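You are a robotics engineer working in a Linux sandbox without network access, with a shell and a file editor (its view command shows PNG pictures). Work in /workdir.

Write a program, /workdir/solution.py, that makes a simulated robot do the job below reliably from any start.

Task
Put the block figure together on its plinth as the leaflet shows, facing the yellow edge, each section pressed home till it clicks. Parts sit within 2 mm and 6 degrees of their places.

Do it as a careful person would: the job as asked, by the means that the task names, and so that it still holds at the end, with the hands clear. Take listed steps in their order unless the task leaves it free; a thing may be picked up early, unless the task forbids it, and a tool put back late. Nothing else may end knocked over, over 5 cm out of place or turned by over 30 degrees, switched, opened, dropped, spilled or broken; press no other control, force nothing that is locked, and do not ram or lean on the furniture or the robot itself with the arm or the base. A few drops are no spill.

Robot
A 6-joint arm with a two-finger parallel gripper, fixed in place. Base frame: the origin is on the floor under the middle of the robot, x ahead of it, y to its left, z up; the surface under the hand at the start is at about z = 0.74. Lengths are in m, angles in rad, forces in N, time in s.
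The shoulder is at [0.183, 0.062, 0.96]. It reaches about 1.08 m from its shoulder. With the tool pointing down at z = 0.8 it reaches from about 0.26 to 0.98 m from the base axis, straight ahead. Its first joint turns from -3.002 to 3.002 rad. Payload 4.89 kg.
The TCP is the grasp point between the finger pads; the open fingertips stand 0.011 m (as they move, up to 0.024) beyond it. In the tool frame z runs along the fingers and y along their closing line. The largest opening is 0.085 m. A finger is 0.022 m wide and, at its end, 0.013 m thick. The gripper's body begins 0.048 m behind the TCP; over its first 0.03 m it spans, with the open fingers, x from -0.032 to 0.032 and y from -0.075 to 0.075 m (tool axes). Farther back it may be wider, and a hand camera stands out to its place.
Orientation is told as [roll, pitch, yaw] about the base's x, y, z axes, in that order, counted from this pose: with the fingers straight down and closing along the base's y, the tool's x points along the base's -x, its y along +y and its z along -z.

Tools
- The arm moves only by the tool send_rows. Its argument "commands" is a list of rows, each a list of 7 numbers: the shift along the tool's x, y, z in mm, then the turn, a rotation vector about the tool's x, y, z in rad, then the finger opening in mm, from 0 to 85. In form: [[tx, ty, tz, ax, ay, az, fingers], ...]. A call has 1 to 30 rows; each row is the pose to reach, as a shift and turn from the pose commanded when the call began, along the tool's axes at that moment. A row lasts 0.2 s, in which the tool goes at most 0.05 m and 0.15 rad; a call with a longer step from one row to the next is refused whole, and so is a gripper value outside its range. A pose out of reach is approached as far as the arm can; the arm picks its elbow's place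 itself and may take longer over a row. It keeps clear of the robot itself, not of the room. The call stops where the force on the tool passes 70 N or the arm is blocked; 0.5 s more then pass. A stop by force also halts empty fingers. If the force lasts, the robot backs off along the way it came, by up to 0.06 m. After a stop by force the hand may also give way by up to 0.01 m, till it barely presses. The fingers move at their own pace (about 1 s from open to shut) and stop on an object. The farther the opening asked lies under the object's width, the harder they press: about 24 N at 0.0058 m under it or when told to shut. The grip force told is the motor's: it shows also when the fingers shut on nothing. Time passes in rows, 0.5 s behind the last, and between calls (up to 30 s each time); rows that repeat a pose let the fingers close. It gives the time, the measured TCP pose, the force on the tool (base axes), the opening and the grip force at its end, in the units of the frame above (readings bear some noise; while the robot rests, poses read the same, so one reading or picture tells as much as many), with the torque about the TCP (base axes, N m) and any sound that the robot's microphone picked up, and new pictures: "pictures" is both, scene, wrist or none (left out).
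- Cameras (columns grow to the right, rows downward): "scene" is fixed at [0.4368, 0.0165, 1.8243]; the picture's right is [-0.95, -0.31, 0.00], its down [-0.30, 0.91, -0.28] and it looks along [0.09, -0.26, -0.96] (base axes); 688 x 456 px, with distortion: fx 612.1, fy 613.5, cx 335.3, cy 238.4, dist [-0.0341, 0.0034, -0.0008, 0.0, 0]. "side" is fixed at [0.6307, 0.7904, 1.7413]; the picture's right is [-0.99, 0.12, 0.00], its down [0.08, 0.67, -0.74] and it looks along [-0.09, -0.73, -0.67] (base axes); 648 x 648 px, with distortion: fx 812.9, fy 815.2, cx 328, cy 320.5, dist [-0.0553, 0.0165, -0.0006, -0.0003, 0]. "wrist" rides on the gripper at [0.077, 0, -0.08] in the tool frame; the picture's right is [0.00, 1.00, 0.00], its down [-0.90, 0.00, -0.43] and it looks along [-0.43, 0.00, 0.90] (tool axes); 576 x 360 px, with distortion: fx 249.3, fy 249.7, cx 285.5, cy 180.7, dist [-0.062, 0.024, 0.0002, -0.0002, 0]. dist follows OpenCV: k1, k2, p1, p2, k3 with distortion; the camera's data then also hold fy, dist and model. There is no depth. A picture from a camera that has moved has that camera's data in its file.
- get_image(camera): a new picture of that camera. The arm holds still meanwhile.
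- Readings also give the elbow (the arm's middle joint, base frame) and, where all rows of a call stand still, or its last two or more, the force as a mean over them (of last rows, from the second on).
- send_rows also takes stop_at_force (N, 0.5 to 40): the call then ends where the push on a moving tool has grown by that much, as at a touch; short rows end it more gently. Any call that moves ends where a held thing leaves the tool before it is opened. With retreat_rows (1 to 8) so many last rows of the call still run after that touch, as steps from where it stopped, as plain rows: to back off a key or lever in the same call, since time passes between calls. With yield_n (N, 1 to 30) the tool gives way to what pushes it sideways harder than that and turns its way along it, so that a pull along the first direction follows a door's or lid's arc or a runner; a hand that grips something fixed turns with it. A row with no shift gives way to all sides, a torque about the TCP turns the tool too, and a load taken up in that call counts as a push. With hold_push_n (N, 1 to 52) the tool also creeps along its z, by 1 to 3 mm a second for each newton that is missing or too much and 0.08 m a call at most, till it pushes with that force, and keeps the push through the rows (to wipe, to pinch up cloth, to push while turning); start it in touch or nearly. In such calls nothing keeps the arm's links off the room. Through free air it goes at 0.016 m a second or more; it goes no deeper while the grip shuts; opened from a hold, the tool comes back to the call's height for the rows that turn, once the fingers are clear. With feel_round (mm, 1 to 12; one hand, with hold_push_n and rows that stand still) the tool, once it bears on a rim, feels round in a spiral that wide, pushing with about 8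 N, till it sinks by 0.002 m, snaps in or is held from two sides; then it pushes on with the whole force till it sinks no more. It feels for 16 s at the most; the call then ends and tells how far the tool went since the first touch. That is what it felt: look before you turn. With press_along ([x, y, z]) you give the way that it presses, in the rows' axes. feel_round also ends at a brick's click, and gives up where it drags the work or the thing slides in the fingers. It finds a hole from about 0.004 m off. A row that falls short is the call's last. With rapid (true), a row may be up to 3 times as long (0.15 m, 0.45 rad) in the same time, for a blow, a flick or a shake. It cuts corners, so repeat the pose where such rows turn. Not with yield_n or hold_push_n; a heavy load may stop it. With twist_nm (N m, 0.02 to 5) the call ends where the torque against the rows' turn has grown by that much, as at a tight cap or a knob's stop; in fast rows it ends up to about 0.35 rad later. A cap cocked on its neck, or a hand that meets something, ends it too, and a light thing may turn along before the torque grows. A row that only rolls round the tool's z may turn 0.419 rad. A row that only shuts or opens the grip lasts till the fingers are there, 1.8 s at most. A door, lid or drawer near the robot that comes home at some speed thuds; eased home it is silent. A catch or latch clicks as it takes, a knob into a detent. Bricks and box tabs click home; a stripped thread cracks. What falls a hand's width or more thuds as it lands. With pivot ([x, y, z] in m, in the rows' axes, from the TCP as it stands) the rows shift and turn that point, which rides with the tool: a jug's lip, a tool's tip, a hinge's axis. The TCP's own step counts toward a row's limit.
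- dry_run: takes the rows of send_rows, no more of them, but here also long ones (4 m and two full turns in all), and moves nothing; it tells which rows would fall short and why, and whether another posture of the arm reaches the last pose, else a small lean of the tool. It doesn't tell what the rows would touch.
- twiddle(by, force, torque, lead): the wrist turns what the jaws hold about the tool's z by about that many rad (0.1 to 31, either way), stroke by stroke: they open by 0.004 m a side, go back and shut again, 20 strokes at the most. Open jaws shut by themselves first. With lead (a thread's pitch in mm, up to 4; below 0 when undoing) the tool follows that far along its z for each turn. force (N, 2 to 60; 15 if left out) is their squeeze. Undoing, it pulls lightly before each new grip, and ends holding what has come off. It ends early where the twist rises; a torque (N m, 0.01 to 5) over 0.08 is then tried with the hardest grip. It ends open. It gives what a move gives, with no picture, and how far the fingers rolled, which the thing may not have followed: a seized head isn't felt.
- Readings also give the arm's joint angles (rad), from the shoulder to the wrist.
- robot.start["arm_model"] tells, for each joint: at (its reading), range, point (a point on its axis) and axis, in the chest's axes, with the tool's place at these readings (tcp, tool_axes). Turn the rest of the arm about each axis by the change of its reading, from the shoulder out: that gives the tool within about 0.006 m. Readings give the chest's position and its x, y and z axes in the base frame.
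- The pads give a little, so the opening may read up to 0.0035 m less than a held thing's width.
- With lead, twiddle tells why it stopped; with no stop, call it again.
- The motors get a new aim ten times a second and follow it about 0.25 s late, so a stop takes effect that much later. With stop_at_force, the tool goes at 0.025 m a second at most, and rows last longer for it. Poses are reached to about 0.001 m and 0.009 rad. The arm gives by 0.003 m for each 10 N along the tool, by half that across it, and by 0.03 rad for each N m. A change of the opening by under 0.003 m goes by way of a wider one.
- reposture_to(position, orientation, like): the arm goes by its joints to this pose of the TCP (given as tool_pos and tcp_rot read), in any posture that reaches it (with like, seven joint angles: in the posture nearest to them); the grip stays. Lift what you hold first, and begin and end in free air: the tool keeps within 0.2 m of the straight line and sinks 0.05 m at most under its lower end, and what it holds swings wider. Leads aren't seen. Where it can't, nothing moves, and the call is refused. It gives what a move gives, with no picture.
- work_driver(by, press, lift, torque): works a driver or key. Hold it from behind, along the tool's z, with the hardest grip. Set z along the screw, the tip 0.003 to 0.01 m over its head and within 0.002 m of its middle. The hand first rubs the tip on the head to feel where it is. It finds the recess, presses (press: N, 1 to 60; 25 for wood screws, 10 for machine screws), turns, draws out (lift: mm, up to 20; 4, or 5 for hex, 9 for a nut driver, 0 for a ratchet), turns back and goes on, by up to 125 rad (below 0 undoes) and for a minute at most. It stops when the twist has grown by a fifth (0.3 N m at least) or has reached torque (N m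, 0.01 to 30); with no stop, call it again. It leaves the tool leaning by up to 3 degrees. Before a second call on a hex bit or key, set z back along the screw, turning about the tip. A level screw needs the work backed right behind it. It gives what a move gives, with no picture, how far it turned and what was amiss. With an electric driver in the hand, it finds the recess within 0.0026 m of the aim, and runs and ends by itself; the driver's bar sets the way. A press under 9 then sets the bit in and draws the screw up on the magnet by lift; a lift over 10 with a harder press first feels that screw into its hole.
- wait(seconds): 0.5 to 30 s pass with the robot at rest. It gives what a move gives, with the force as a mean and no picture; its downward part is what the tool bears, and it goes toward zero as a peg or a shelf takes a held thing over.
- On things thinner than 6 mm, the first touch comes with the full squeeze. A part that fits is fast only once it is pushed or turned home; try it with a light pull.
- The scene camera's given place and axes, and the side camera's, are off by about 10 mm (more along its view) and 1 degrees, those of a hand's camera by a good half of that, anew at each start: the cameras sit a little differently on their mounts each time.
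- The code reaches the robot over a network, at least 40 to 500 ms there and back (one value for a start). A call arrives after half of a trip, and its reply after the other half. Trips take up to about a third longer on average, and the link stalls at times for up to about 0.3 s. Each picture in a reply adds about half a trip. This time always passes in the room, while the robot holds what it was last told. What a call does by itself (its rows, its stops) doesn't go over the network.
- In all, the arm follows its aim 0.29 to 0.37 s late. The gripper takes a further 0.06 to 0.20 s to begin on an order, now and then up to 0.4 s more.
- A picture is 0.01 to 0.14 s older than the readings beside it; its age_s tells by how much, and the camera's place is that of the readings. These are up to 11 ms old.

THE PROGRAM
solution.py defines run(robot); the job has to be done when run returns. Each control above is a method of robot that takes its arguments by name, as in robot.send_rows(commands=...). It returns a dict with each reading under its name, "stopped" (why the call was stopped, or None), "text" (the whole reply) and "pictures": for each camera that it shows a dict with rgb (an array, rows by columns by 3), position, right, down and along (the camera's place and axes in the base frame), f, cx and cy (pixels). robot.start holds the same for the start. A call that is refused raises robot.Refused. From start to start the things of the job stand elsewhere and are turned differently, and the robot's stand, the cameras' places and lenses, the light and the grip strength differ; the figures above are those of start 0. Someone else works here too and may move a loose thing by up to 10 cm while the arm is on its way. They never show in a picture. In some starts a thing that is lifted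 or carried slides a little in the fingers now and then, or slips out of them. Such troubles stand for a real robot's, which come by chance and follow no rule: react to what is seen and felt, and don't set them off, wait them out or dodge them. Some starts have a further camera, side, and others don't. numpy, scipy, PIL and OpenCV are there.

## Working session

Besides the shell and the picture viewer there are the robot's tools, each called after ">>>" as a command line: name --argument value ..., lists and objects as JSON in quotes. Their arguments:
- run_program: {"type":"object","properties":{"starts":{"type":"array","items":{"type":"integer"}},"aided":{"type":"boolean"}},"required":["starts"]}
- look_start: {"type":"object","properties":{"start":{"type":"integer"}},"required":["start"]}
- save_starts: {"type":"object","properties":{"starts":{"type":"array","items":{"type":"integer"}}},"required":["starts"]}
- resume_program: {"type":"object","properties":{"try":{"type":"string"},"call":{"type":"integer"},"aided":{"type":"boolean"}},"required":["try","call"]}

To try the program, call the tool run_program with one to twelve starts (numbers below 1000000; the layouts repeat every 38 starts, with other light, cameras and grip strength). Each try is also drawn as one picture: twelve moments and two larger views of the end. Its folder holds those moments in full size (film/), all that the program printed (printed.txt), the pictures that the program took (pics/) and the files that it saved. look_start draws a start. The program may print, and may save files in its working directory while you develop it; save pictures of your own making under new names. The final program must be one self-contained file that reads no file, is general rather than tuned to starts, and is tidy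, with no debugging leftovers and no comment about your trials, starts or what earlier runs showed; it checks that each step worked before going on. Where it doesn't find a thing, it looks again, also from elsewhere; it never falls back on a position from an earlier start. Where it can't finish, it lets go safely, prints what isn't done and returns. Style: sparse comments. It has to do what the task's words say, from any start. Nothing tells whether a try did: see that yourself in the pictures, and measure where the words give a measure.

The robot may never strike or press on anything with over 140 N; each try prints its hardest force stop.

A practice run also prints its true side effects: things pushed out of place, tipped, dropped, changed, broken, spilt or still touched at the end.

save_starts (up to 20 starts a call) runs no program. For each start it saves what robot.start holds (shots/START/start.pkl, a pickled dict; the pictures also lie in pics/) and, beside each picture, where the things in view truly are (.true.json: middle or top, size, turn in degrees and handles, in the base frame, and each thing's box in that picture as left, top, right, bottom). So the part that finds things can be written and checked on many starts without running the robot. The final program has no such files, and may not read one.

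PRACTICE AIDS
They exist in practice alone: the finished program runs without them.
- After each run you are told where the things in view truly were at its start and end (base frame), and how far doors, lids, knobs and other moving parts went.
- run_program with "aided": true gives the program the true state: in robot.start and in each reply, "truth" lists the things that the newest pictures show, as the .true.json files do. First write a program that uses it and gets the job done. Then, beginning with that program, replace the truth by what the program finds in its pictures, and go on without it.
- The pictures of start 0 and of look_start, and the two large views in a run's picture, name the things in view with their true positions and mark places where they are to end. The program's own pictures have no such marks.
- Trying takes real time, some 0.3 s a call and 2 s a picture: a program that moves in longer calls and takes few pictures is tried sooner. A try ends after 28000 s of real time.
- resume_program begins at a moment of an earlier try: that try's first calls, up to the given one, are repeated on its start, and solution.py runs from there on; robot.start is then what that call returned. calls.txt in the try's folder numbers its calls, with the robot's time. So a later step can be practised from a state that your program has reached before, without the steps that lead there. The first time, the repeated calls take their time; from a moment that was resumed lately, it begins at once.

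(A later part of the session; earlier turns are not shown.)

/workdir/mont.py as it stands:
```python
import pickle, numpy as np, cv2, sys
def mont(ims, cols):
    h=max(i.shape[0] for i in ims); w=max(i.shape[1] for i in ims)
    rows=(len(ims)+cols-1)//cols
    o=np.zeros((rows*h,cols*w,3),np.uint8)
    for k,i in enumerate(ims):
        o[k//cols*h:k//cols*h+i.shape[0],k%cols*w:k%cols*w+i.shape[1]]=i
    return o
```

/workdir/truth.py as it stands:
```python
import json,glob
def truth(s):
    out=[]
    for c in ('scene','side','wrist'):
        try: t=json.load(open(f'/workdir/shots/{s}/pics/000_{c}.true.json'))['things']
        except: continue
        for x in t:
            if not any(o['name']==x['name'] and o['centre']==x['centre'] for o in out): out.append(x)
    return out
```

View /workdir/v/m.png

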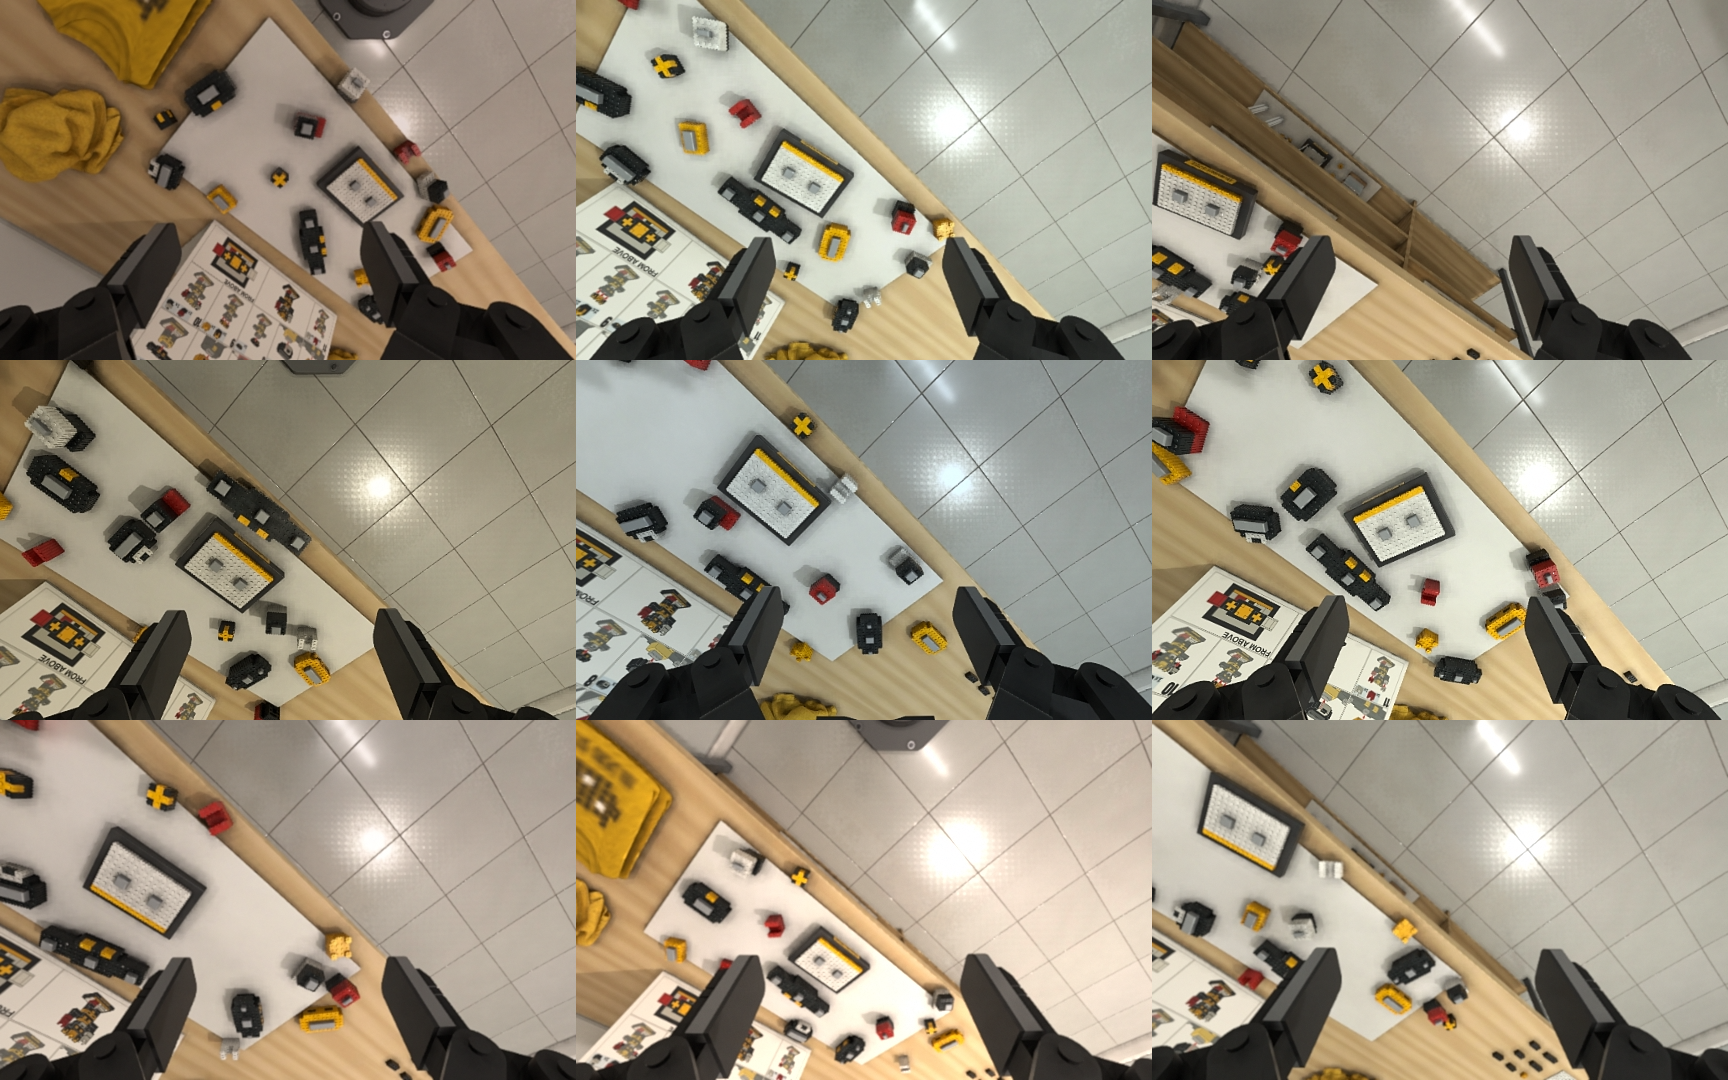

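```bash
cd /workdir; python3 -c "
from mont import *
from truth import *
d=pickle.load(open(f'shots/5/start.pkl','rb'))
cv2.imwrite('v/m.png',mont([d['pictures'][c]['rgb'][...,::-1] for c in ('scene','side')],2))
for x in truth(5): print(x)
"
```

```text
{'name': 'figure plinth', 'centre': [0.594, -0.199, 0.765], 'size': [0.14, 0.105, 0.034], 'yaw': -65.0, 'tilt': 0, 'foot_top_z': [0.748, 0.781], 'box': [287, 205, 375, 285]}
{'name': 'white-booted leg', 'centre': [0.738, 0.064, 0.771], 'size': [0.032, 0.048, 0.046], 'yaw': 109.0, 'tilt': 0, 'foot_top_z': [0.748, 0.793], 'box': [456, 297, 481, 327]}
{'name': 'red-booted leg', 'centre': [0.46, -0.487, 0.771], 'size': [0.032, 0.048, 0.046], 'yaw': -126.0, 'tilt': 0, 'foot_top_z': [0.748, 0.793], 'box': [168, 170, 201, 199]}
{'name': 'hip section', 'centre': [0.55, -0.335, 0.762], 'size': [0.08, 0.048, 0.028], 'yaw': -51.0, 'tilt': 0, 'foot_top_z': [0.748, 0.775], 'box': [240, 205, 283, 245]}
{'name': 'belly section', 'centre': [0.795, -0.008, 0.762], 'size': [0.08, 0.048, 0.028], 'yaw': -46.0, 'tilt': 0, 'foot_top_z': [0.748, 0.775], 'box': [412, 322, 455, 365]}
{'name': 'chest section', 'centre': [0.686, -0.29, 0.765], 'size': [0.16, 0.048, 0.034], 'yaw': -141.0, 'tilt': 0, 'foot_top_z': [0.748, 0.781], 'box': [253, 256, 319, 330]}
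{'name': 'neck section', 'centre': [0.503, -0.538, 0.762], 'size': [0.048, 0.032, 0.028], 'yaw': 24.0, 'tilt': 0, 'foot_top_z': [0.748, 0.775], 'box': [147, 191, 174, 221]}
{'name': 'snout section', 'centre': [0.597, -0.431, 0.762], 'size': [0.064, 0.056, 0.028], 'yaw': 83.0, 'tilt': 0, 'foot_top_z': [0.748, 0.775], 'box': [196, 235, 233, 267]}
{'name': 'brow section', 'centre': [0.931, -0.098, 0.765], 'size': [0.096, 0.048, 0.034], 'yaw': 76.0, 'tilt': 0, 'foot_top_z': [0.748, 0.781], 'box': [364, 400, 419, 436]}
{'name': 'little crown', 'centre': [0.843, -0.163, 0.76], 'size': [0.032, 0.032, 0.024], 'yaw': 145.0, 'tilt': 0, 'foot_top_z': [0.748, 0.772], 'box': [344, 360, 367, 385]}
{'name': 'figure ear', 'centre': [0.401, -0.281, 0.76], 'size': [0.024, 0.024, 0.024], 'yaw': -60.0, 'tilt': 0, 'foot_top_z': [0.748, 0.772], 'box': [278, 142, 295, 160]}
{'name': 'figure ear', 'centre': [0.371, -0.377, 0.76], 'size': [0.024, 0.024, 0.024], 'yaw': -133.0, 'tilt': 0, 'foot_top_z': [0.748, 0.772], 'box': [229, 129, 248, 149]}
{'name': 'white-sleeved arm', 'centre': [0.345, -0.265, 0.766], 'size': [0.04, 0.032, 0.052], 'yaw': -136.0, 'tilt': 0, 'foot_top_z': [0.74, 0.791], 'box': [282, 111, 306, 137]}
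{'name': 'red-sleeved arm', 'centre': [0.667, 0.03, 0.774], 'size': [0.04, 0.032, 0.052], 'yaw': 25.0, 'tilt': 0, 'foot_top_z': [0.748, 0.799], 'box': [436, 263, 465, 290]}
{'name': 'white figure hand', 'centre': [0.829, 0.127, 0.755], 'size': [0.032, 0.024, 0.03], 'yaw': 65.0, 'tilt': 0, 'foot_top_z': [0.74, 0.77], 'box': [492, 348, 516, 368]}
{'name': 'red figure hand', 'centre': [0.721, -0.155, 0.763], 'size': [0.032, 0.024, 0.03], 'yaw': 164.0, 'tilt': 0, 'foot_top_z': [0.748, 0.778], 'box': [348, 298, 365, 318]}
```

View /workdir/v/m.png

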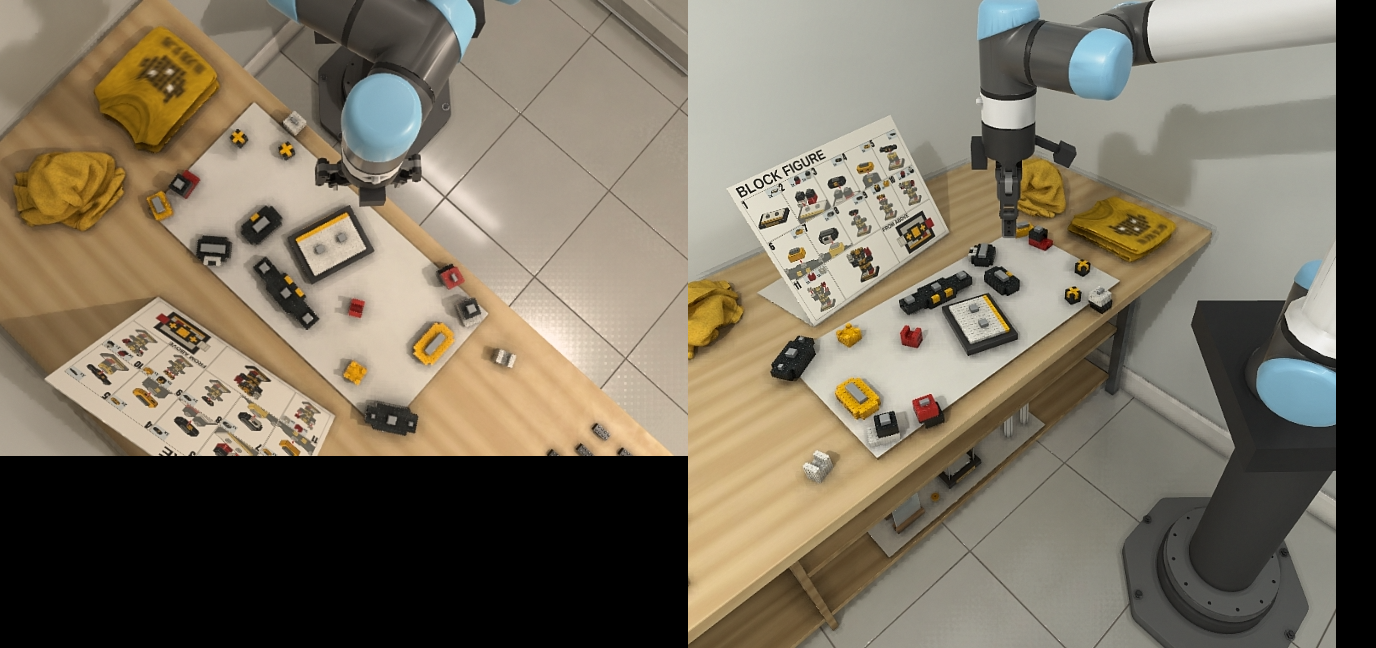

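```bash
cd /workdir; cat > base0.py <<'E'
import numpy as np, cv2, pickle
from scipy.spatial.transform import Rotation as Rot, Slerp
R0=np.diag([-1.,1,-1])
def rmat(rpy): return Rot.from_euler('xyz',rpy).as_matrix()@R0
def rpy_of(R): return Rot.from_matrix(R@R0.T).as_euler('xyz')
def Rz(a): return Rot.from_euler('z',a).as_matrix()
def Ry(a): return Rot.from_euler('y',a).as_matrix()
def Rx(a): return Rot.from_euler('x',a).as_matrix()
def camR(c): return np.array([c['right'],c['down'],c['along']],float).T
def camK(c): return np.array([[c['f'],0,c['cx']],[0,c['fy'],c['cy']],[0,0,1.]])
def ray(c,uv):
    n=cv2.undistortPoints(np.array(uv,float).reshape(-1,1,2),camK(c),np.array(c['dist'],float)).reshape(-1,2)
    d=np.c_[n,np.ones(len(n))]@camR(c).T
    return d/np.linalg.norm(d,axis=1,keepdims=True)
def proj(c,P):
    q=(np.array(P,float).reshape(-1,3)-c['position'])@camR(c)
    return cv2.projectPoints(q,np.zeros(3),np.zeros(3),camK(c),np.array(c['dist'],float))[0].reshape(-1,2)
def tri(obs):
    A=np.zeros((3,3));b=np.zeros(3)
    for c,uv in obs:
        d=ray(c,uv)[0];M=np.eye(3)-np.outer(d,d);A+=M;b+=M@c['position']
    return np.linalg.solve(A,b)
CAM_P=np.array([0.077,0,-0.08]); CAM_R=np.array([[0,1,0],[-0.9028,0,-0.4301],[-0.4301,0,0.9028]]).T
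class Arm:
    def __init__(s,robot):
        s.r=robot; s.last=robot.start; s.g=min(85,s.last['gripper_width']*1000); s.log=[]
    @property
    def p(s): return np.array(s.last['tool_pos'])
    @property
    def R(s): return rmat(s.last['tcp_rot'])
    def rows(s,p,R,g,step=0.045,astep=0.14):
        d=s.R.T@(np.array(p)-s.p); w=Rot.from_matrix(s.R.T@R).as_rotvec()
        n=int(max(1,np.ceil(np.linalg.norm(d)/step),np.ceil(np.linalg.norm(w)/astep)))
        return [[*(d*1000*k/n),*(w*k/n),g] for k in range(1,n+1)]
    def go(s,p,R,g=None,step=0.045,hold=0,**kw):
        if g is not None: s.g=g
        while True:
            rows=s.rows(p,R,s.g,step)
            if len(rows)+hold<=30: break
            s.last=s.r.send_rows(commands=[[float(x) for x in r] for r in rows[:25]])
            if s.last['stopped']: return s.last
        rows+= [rows[-1]]*hold
        s.last=s.r.send_rows(commands=[[float(x) for x in r] for r in rows],**kw)
        return s.last
    def shot(s,tag,cam='wrist'):
        r=s.r.get_image(camera=cam)
        c=dict(r['pictures'][cam]); c['tag']=tag; c['tool_pos']=s.last['tool_pos']; c['tcp_rot']=s.last['tcp_rot']; c['q']=s.last['joint angles'];c['gw']=s.last['gripper_width']
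        c['truth']=r.get('truth')
        s.log.append(c); return c
    def save(s,name='log.pkl'): pickle.dump(s.log,open(name,'wb'))
E
python3 -c "
from base0 import *
d=pickle.load(open(f'shots/5/start.pkl','rb'))['pictures']
for a,b in [((157,297),(260,231)),((335,415),(125,326)),((46,379),(203,116))]:
    print(tri([(d['scene'],a),(d['side'],b)]))
"
```

```text
[ 0.69028624 -0.56129437  0.75024517]
[ 0.92865995 -0.21279162  0.75204098]
[ 0.81087845 -0.64683214  1.00510832]
```

```bash
cd /workdir; cat > ex1.py <<'E'
def run(robot):
    a=Arm(robot)
    BR=np.array([0.690,-0.561,0.750]);BL=np.array([0.929,-0.213,0.752]);TR=np.array([0.811,-0.647,1.005])
    u=BR-BL;v=TR-BR
    un=u/np.linalg.norm(u);vn=v-un*(v@un);vn/=np.linalg.norm(vn);n=np.cross(un,vn)
    C=np.array([-un,vn,-n]).T
    R=C@CAM_R.T
    first=True
    for (fu,fv,d) in [(.5,.5,.25),(.2,.75,.15),(.5,.75,.15),(.8,.75,.15),(.8,.5,.15),(.5,.5,.15),(.2,.5,.15),(.2,.25,.15),(.5,.25,.15),(.8,.25,.15)]:
        c=BL+fu*u+fv*v+n*d
        p=c-R@CAM_P
        r=a.go(p,R,85)
        print(r['text'])
        a.shot(f'{fu}_{fv}')
    a.save()
E
cat base0.py ex1.py > solution.py
```

```text
(no output)
```

>>> run_program --starts '[5]' --aided true

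```text
start 5: the program ran to its end; ended at 18 s after 20 calls; force stops 0; side effects: none; picture: runs/004_start5/film.png
truly, at the start (base frame, m): figure plinth middle [0.594, -0.199, 0.765], turned -65.0 degrees; white-booted leg middle [0.738, 0.064, 0.771], turned 109.0 degrees; red-booted leg middle [0.46, -0.487, 0.771], turned -126.0 degrees; hip section middle [0.55, -0.335, 0.762], turned -51.0 degrees; belly section middle [0.795, -0.008, 0.762], turned -46.0 degrees; chest section middle [0.686, -0.29, 0.765], turned -141.0 degrees; neck section middle [0.503, -0.538, 0.762], turned 24.0 degrees; snout section middle [0.597, -0.431, 0.762], turned 83.0 degrees; brow section middle [0.931, -0.098, 0.765], turned 76.0 degrees; little crown middle [0.843, -0.163, 0.76], turned 145.0 degrees; figure ear middle [0.401, -0.281, 0.76], turned -60.0 degrees; figure ear middle [0.371, -0.377, 0.76], turned -133.0 degrees; white-sleeved arm middle [0.345, -0.265, 0.766], turned -136.0 degrees; red-sleeved arm middle [0.667, 0.03, 0.774], turned 25.0 degrees; white figure hand middle [0.829, 0.127, 0.755], turned 65.0 degrees; red figure hand middle [0.721, -0.155, 0.763], turned 164.0 degrees
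truly, at the end (base frame, m): figure plinth middle [0.594, -0.199, 0.765], turned -65.0 degrees; white-booted leg middle [0.738, 0.064, 0.771], turned 109.0 degrees; red-booted leg middle [0.46, -0.487, 0.771], turned -126.0 degrees; hip section middle [0.55, -0.335, 0.762], turned -51.0 degrees; belly section middle [0.795, -0.008, 0.762], turned -46.0 degrees; chest section middle [0.686, -0.29, 0.765], turned -141.0 degrees; neck section middle [0.503, -0.538, 0.762], turned 24.0 degrees; snout section middle [0.597, -0.431, 0.762], turned 83.0 degrees; brow section middle [0.931, -0.098, 0.765], turned 76.0 degrees; little crown middle [0.843, -0.163, 0.76], turned 145.0 degrees; figure ear middle [0.401, -0.281, 0.76], turned -60.0 degrees; figure ear middle [0.371, -0.377, 0.76], turned -133.0 degrees; white-sleeved arm middle [0.345, -0.265, 0.766], turned -136.0 degrees; red-sleeved arm middle [0.667, 0.03, 0.774], turned 25.0 degrees; white figure hand middle [0.829, 0.127, 0.755], turned 65.0 degrees; red figure hand middle [0.721, -0.155, 0.763], turned 164.0 degrees
nt: [-0.01, 0.03, 0.02]
gripper_width: 0.085
finger_force: 0.0
joint angles: [-0.81, 0.813, 0.0, 1.229, 2.637, 1.456, -0.166]
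elbow: [0.2763, -0.2178, 1.2518]
joints allow a turn about the tool's z of: [3.142, -2.793]
chest position: [0.0001, 0.0001, 0.96]
chest axes: [[1.0, 0.0, 0.0], [0.0, 1.0, 0.0], [0.0, 0.0, 1.0]]
t: 10.9
tool_pos: [0.8527, -0.4177, 0.9313]
tcp_rot: [0.003, -0.59, -0.604]
ft_force: [0.2, 0.7, -0.6]
moment: [0.0, -0.02, -0.02]
gripper_width: 0.085
finger_force: 0.2
joint angles: [-0.642, 0.831, 0.0, 1.187, 2.608, 1.546, -0.031]
elbow: [0.3174, -0.1844, 1.2462]
joints allow a turn about the tool's z of: [2.967, -2.967]
chest position: [0.0001, 0.0002, 0.96]
chest axes: [[1.0, 0.0001, 0.0], [-0.0001, 1.0, -0.0001], [0.0, 0.0001, 1.0]]
t: 12.7
tool_pos: [0.9239, -0.3127, 0.9322]
tcp_rot: [0.011, -0.597, -0.607]
ft_force: [-0.6, 0.5, 0.0]
moment: [-0.01, -0.02, -0.01]
gripper_width: 0.085
finger_force: 0.1
joint angles: [-0.476, 0.892, 0.0, 1.072, 2.559, 1.634, 0.108]
elbow: [0.3562, -0.1494, 1.2269]
joints allow a turn about the tool's z of: [2.967, -3.142]
chest position: [0.0001, 0.0001, 0.96]
chest axes: [[1.0, 0.0002, 0.0], [-0.0002, 1.0, 0.0], [0.0, 0.0, 1.0]]
t: 14.1
tool_pos: [0.8943, -0.294, 0.8682]
tcp_rot: [0.003, -0.605, -0.604]
ft_force: [-0.3, -0.5, -0.7]
moment: [-0.03, -0.01, 0.02]
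gripper_width: 0.085
finger_force: 0.1
joint angles: [-0.471, 0.892, 0.0, 1.262, 2.756, 1.642, 0.11]
elbow: [0.3592, -0.1406, 1.2297]
joints allow a turn about the tool's z of: [2.793, -3.142]
chest position: [0.0001, 0.0001, 0.96]
chest axes: [[1.0, 0.0, 0.0], [0.0, 1.0, 0.0], [0.0, 0.0, 1.0]]
t: 15.8
tool_pos: [0.8222, -0.3967, 0.8677]
tcp_rot: [0.014, -0.601, -0.607]
ft_force: [-0.4, -0.2, 0.3]
moment: [0.0, -0.01, 0.0]
gripper_width: 0.085
finger_force: 0.2
joint angles: [-0.646, 0.833, 0.0, 1.381, 2.813, 1.536, -0.031]
elbow: [0.315, -0.1846, 1.2448]
joints allow a turn about the tool's z of: [2.967, -2.967]
chest position: [0.0001, 0.0001, 0.96]
chest axes: [[1.0, -0.0001, 0.0], [0.0001, 1.0, 0.0], [0.0, 0.0, 1.0]]
t: 17.5
tool_pos: [0.7517, -0.5016, 0.8669]
tcp_rot: [0.002, -0.594, -0.6]
ft_force: [0.7, 0.2, 0.2]
moment: [0.05, -0.02, 0.03]
gripper_width: 0.085
finger_force: 0.0
joint angles: [-0.82, 0.82, 0.0, 1.4, 2.803, 1.447, -0.183]
elbow: [0.278, -0.2226, 1.2483]
joints allow a turn about the tool's z of: [3.142, -2.793]
chest position: [0.0001, 0.0, 0.96]
chest axes: [[1.0, -0.0001, 0.0], [0.0001, 1.0, 0.0001], [0.0, -0.0001, 1.0]]
```

```bash
cd /workdir; ls -R runs/004_start5 | head -50; cat runs/004_start5/calls.txt | head -5; python3 -c "
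from mont import *
L=pickle.load(open('runs/004_start5/log.pkl','rb'))
ims=[cv2.resize(c['rgb'][::-1,::-1,::-1],None,fx=2.5,fy=2.5,interpolation=cv2.INTER_CUBIC) for c in L]
for i,m in enumerate(ims): cv2.imwrite(f'v/l{i}.png',m)
"
```

```text
runs/004_start5:
calls.txt
film
film.png
log.pkl
pics
printed.txt
solution.py

runs/004_start5/film:
00_0s.png
01_0s.png
02_6s.png
03_6s.png
04_6s.png
05_6s.png
06_13s.png
07_13s.png
08_13s.png
09_13s.png
10_18s.png
11_18s.png

runs/004_start5/pics:
000_scene.json
000_scene.png
000_side.json
000_side.png
000_wrist.json
000_wrist.png
002_wrist.json
002_wrist.png
004_wrist.json
004_wrist.png
007_wrist.json
007_wrist.png
009_wrist.json
009_wrist.png
011_wrist.json
011_wrist.png
013_wrist.json
013_wrist.png
016_wrist.json
016_wrist.png
018_wrist.json
018_wrist.png
020_wrist.json
020_wrist.png
022_wrist.json
022_wrist.png
1 2.4 s send_rows
2 2.5 s get_image
3 4.4 s send_rows
4 4.6 s get_image
5 6.1 s send_rows
```

View /workdir/v/l0.png

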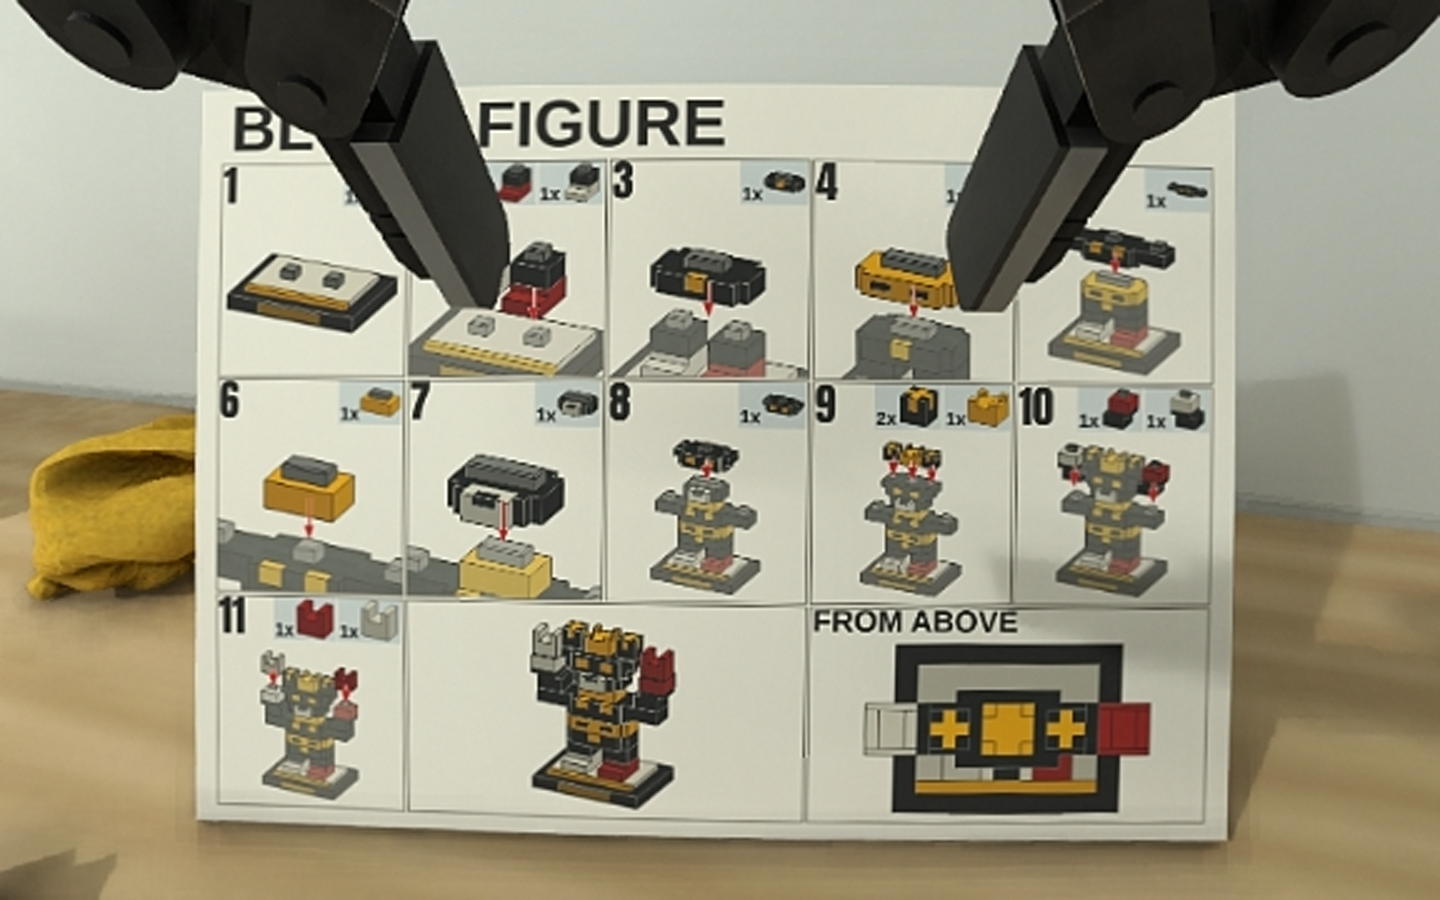

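```bash
cd /workdir; python3 -c "
from mont import *
L=pickle.load(open('runs/004_start5/log.pkl','rb'))
def cr(i,x0,x1,y0,y1,f): return cv2.resize(L[i]['rgb'][::-1,::-1,::-1][y0:y1,x0:x1],None,fx=f,fy=f,interpolation=cv2.INTER_CUBIC)
cv2.imwrite('v/a.png',mont([cr(i,130,450,60,330,2.2) for i in (1,2,3,6,5,4)],3))
cv2.imwrite('v/b.png',mont([cr(i,130,450,100,330,3) for i in (7,8,9)],2))
"
```

```text
(no output)
```

View /workdir/v/a.png

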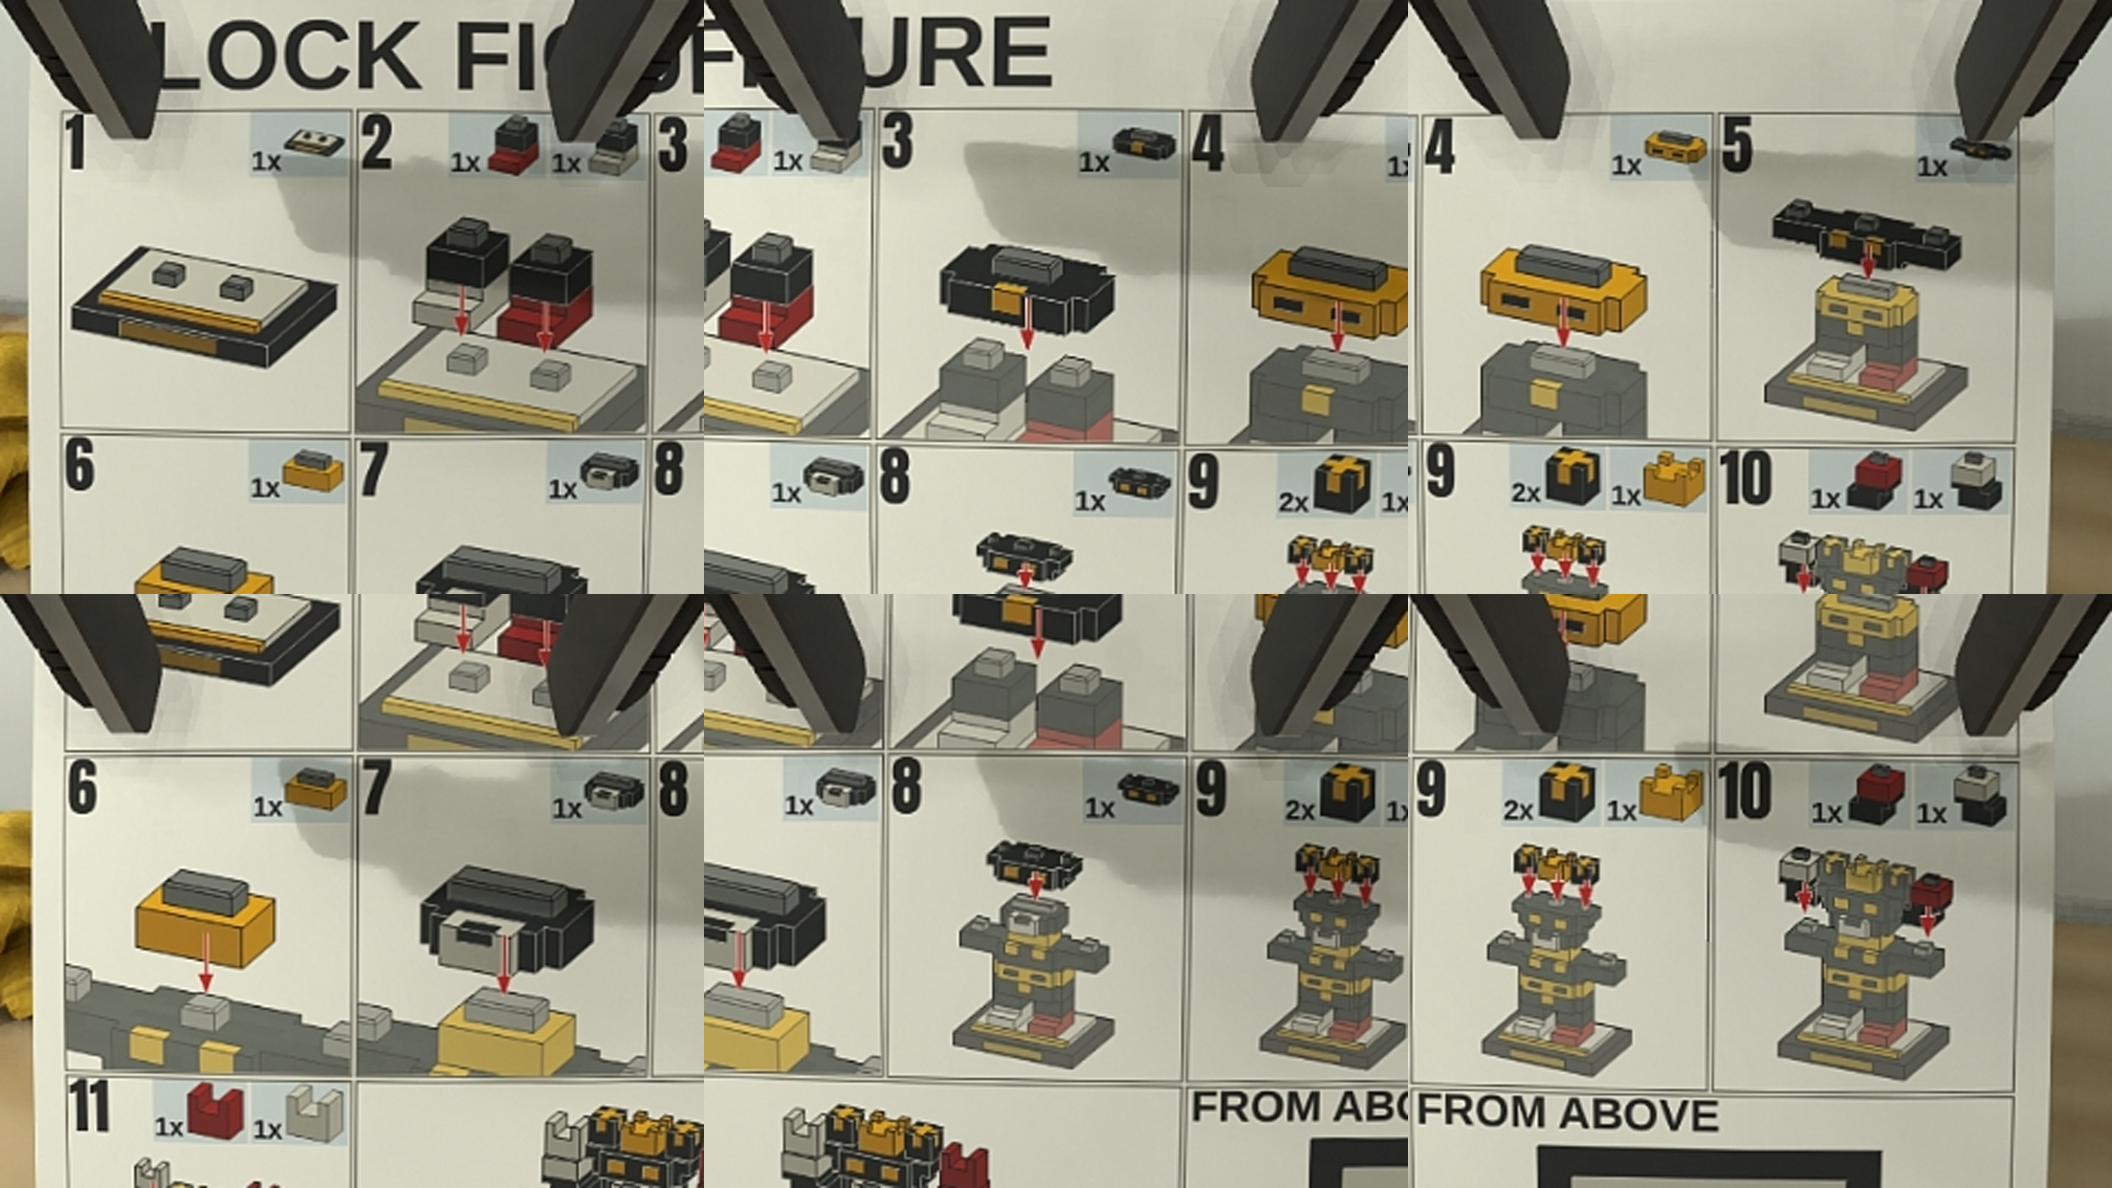

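View /workdir/v/b.png

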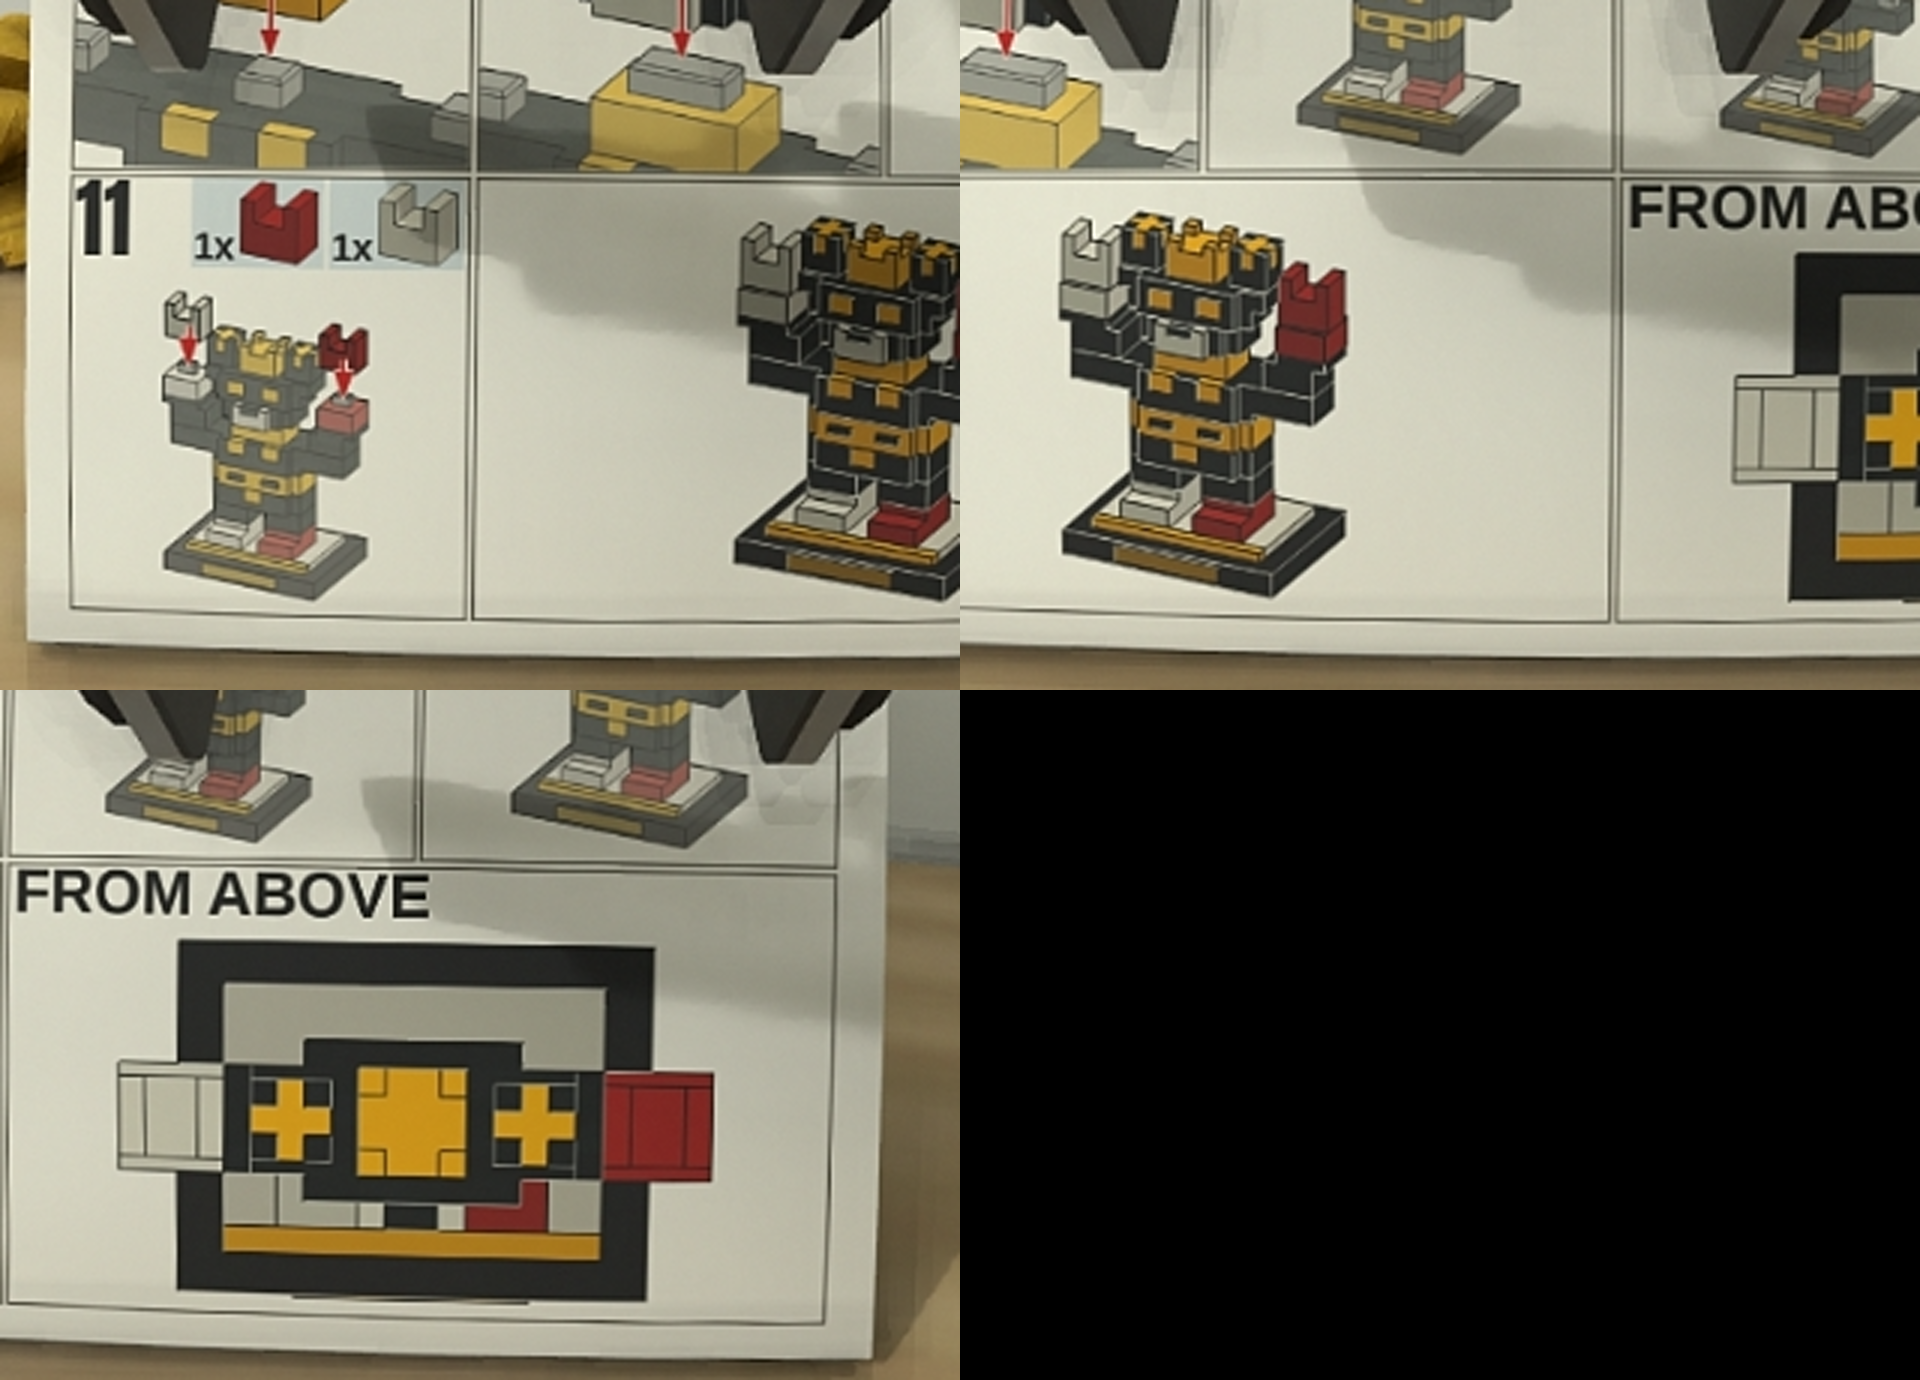

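```bash
cd /workdir; cat > leaf.py <<'E'
from mont import *
from base0 import *
L=pickle.load(open('runs/004_start5/log.pkl','rb'))
c=L[0]; ref=cv2.undistort(c['rgb'],camK(c),np.array(c['dist']))[::-1,::-1].copy()
ref=cv2.resize(ref,None,fx=0.75,fy=0.75,interpolation=cv2.INTER_AREA)
sift=cv2.SIFT_create()
k0,d0=sift.detectAndCompute(cv2.cvtColor(ref,cv2.COLOR_RGB2GRAY),None)
out=[]
for s in range(38):
    d=pickle.load(open(f'shots/{s}/start.pkl','rb'))['pictures']
    best=(0,None)
    for n,c in d.items():
        im=cv2.resize(c['rgb'],None,fx=2,fy=2,interpolation=cv2.INTER_CUBIC)
        k,dd=sift.detectAndCompute(cv2.cvtColor(im,cv2.COLOR_RGB2GRAY),None)
        m=[a for a,b in cv2.BFMatcher().knnMatch(d0,dd,k=2) if a.distance<0.85*b.distance]
        if len(m)<8: continue
        H,i=cv2.findHomography(np.float32([k[a.trainIdx].pt for a in m]),np.float32([k0[a.queryIdx].pt for a in m]),cv2.RANSAC,3)
        if H is None: continue
        sc=i.sum()*(0.3 if n=='wrist' else 1)
        if sc>best[0]: best=(sc,cv2.warpPerspective(im,H,ref.shape[1::-1]))
    out.append(best[1][25:260,50:380,::-1].copy() if best[1] is not None else np.zeros((10,10,3),np.uint8))
    out[-1]=cv2.resize(out[-1],None,fx=.8,fy=.8); cv2.putText(out[-1],str(s),(200,15),0,0.6,(0,0,255),2)
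cv2.imwrite('v/m.png',mont(out,7))
E
python3 leaf.py
cat > ex2.py <<'E'
def run(robot):
    a=Arm(robot)
    T=robot.start['truth']
    print(T[:2])
    a.go(a.p+[0,0,0.05],a.R)
    T={}
    for x in robot.start['truth']: T[(x['name'],round(x['centre'][0],2))]=x
    for (name,_),x in sorted(T.items(),key=lambda k:k[1]['centre'][1]):
        c=np.array(x['centre']); az=np.arctan2(c[1],c[0]-0.06)
        y0=np.radians(x['yaw'])+np.radians(30)
        ys=sorted([az+(y0+k*np.pi/2-az+np.pi)%(2*np.pi)-np.pi for k in range(4)])
        for y in ys:
            R=Rz(y)@R0
            p=np.array([c[0],c[1],0.74+0.085])+Rz(y)@[0.0,0,0]
            print(name,np.degrees(y-az))
            j=a.last['joint angles']
            while True:
                cur=a.last['tcp_rot'][2]; azc=np.arctan2(a.p[1],a.p[0]-0.06)
                rel=(cur-azc+np.pi)%(2*np.pi)-np.pi
                dy=(y-az)-rel
                if abs(dy)<2.0: break
                a.go([a.p[0],a.p[1],0.83],Rz(cur+np.sign(dy)*1.8)@R0)
            r=a.go(p,R,85,hold=2)
            print(np.round(a.p-p,4),r['joint angles'],r['stopped'])
            a.shot(name)
    a.save()
E
cat base0.py ex2.py > solution.py
```

```text
(no output)
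```

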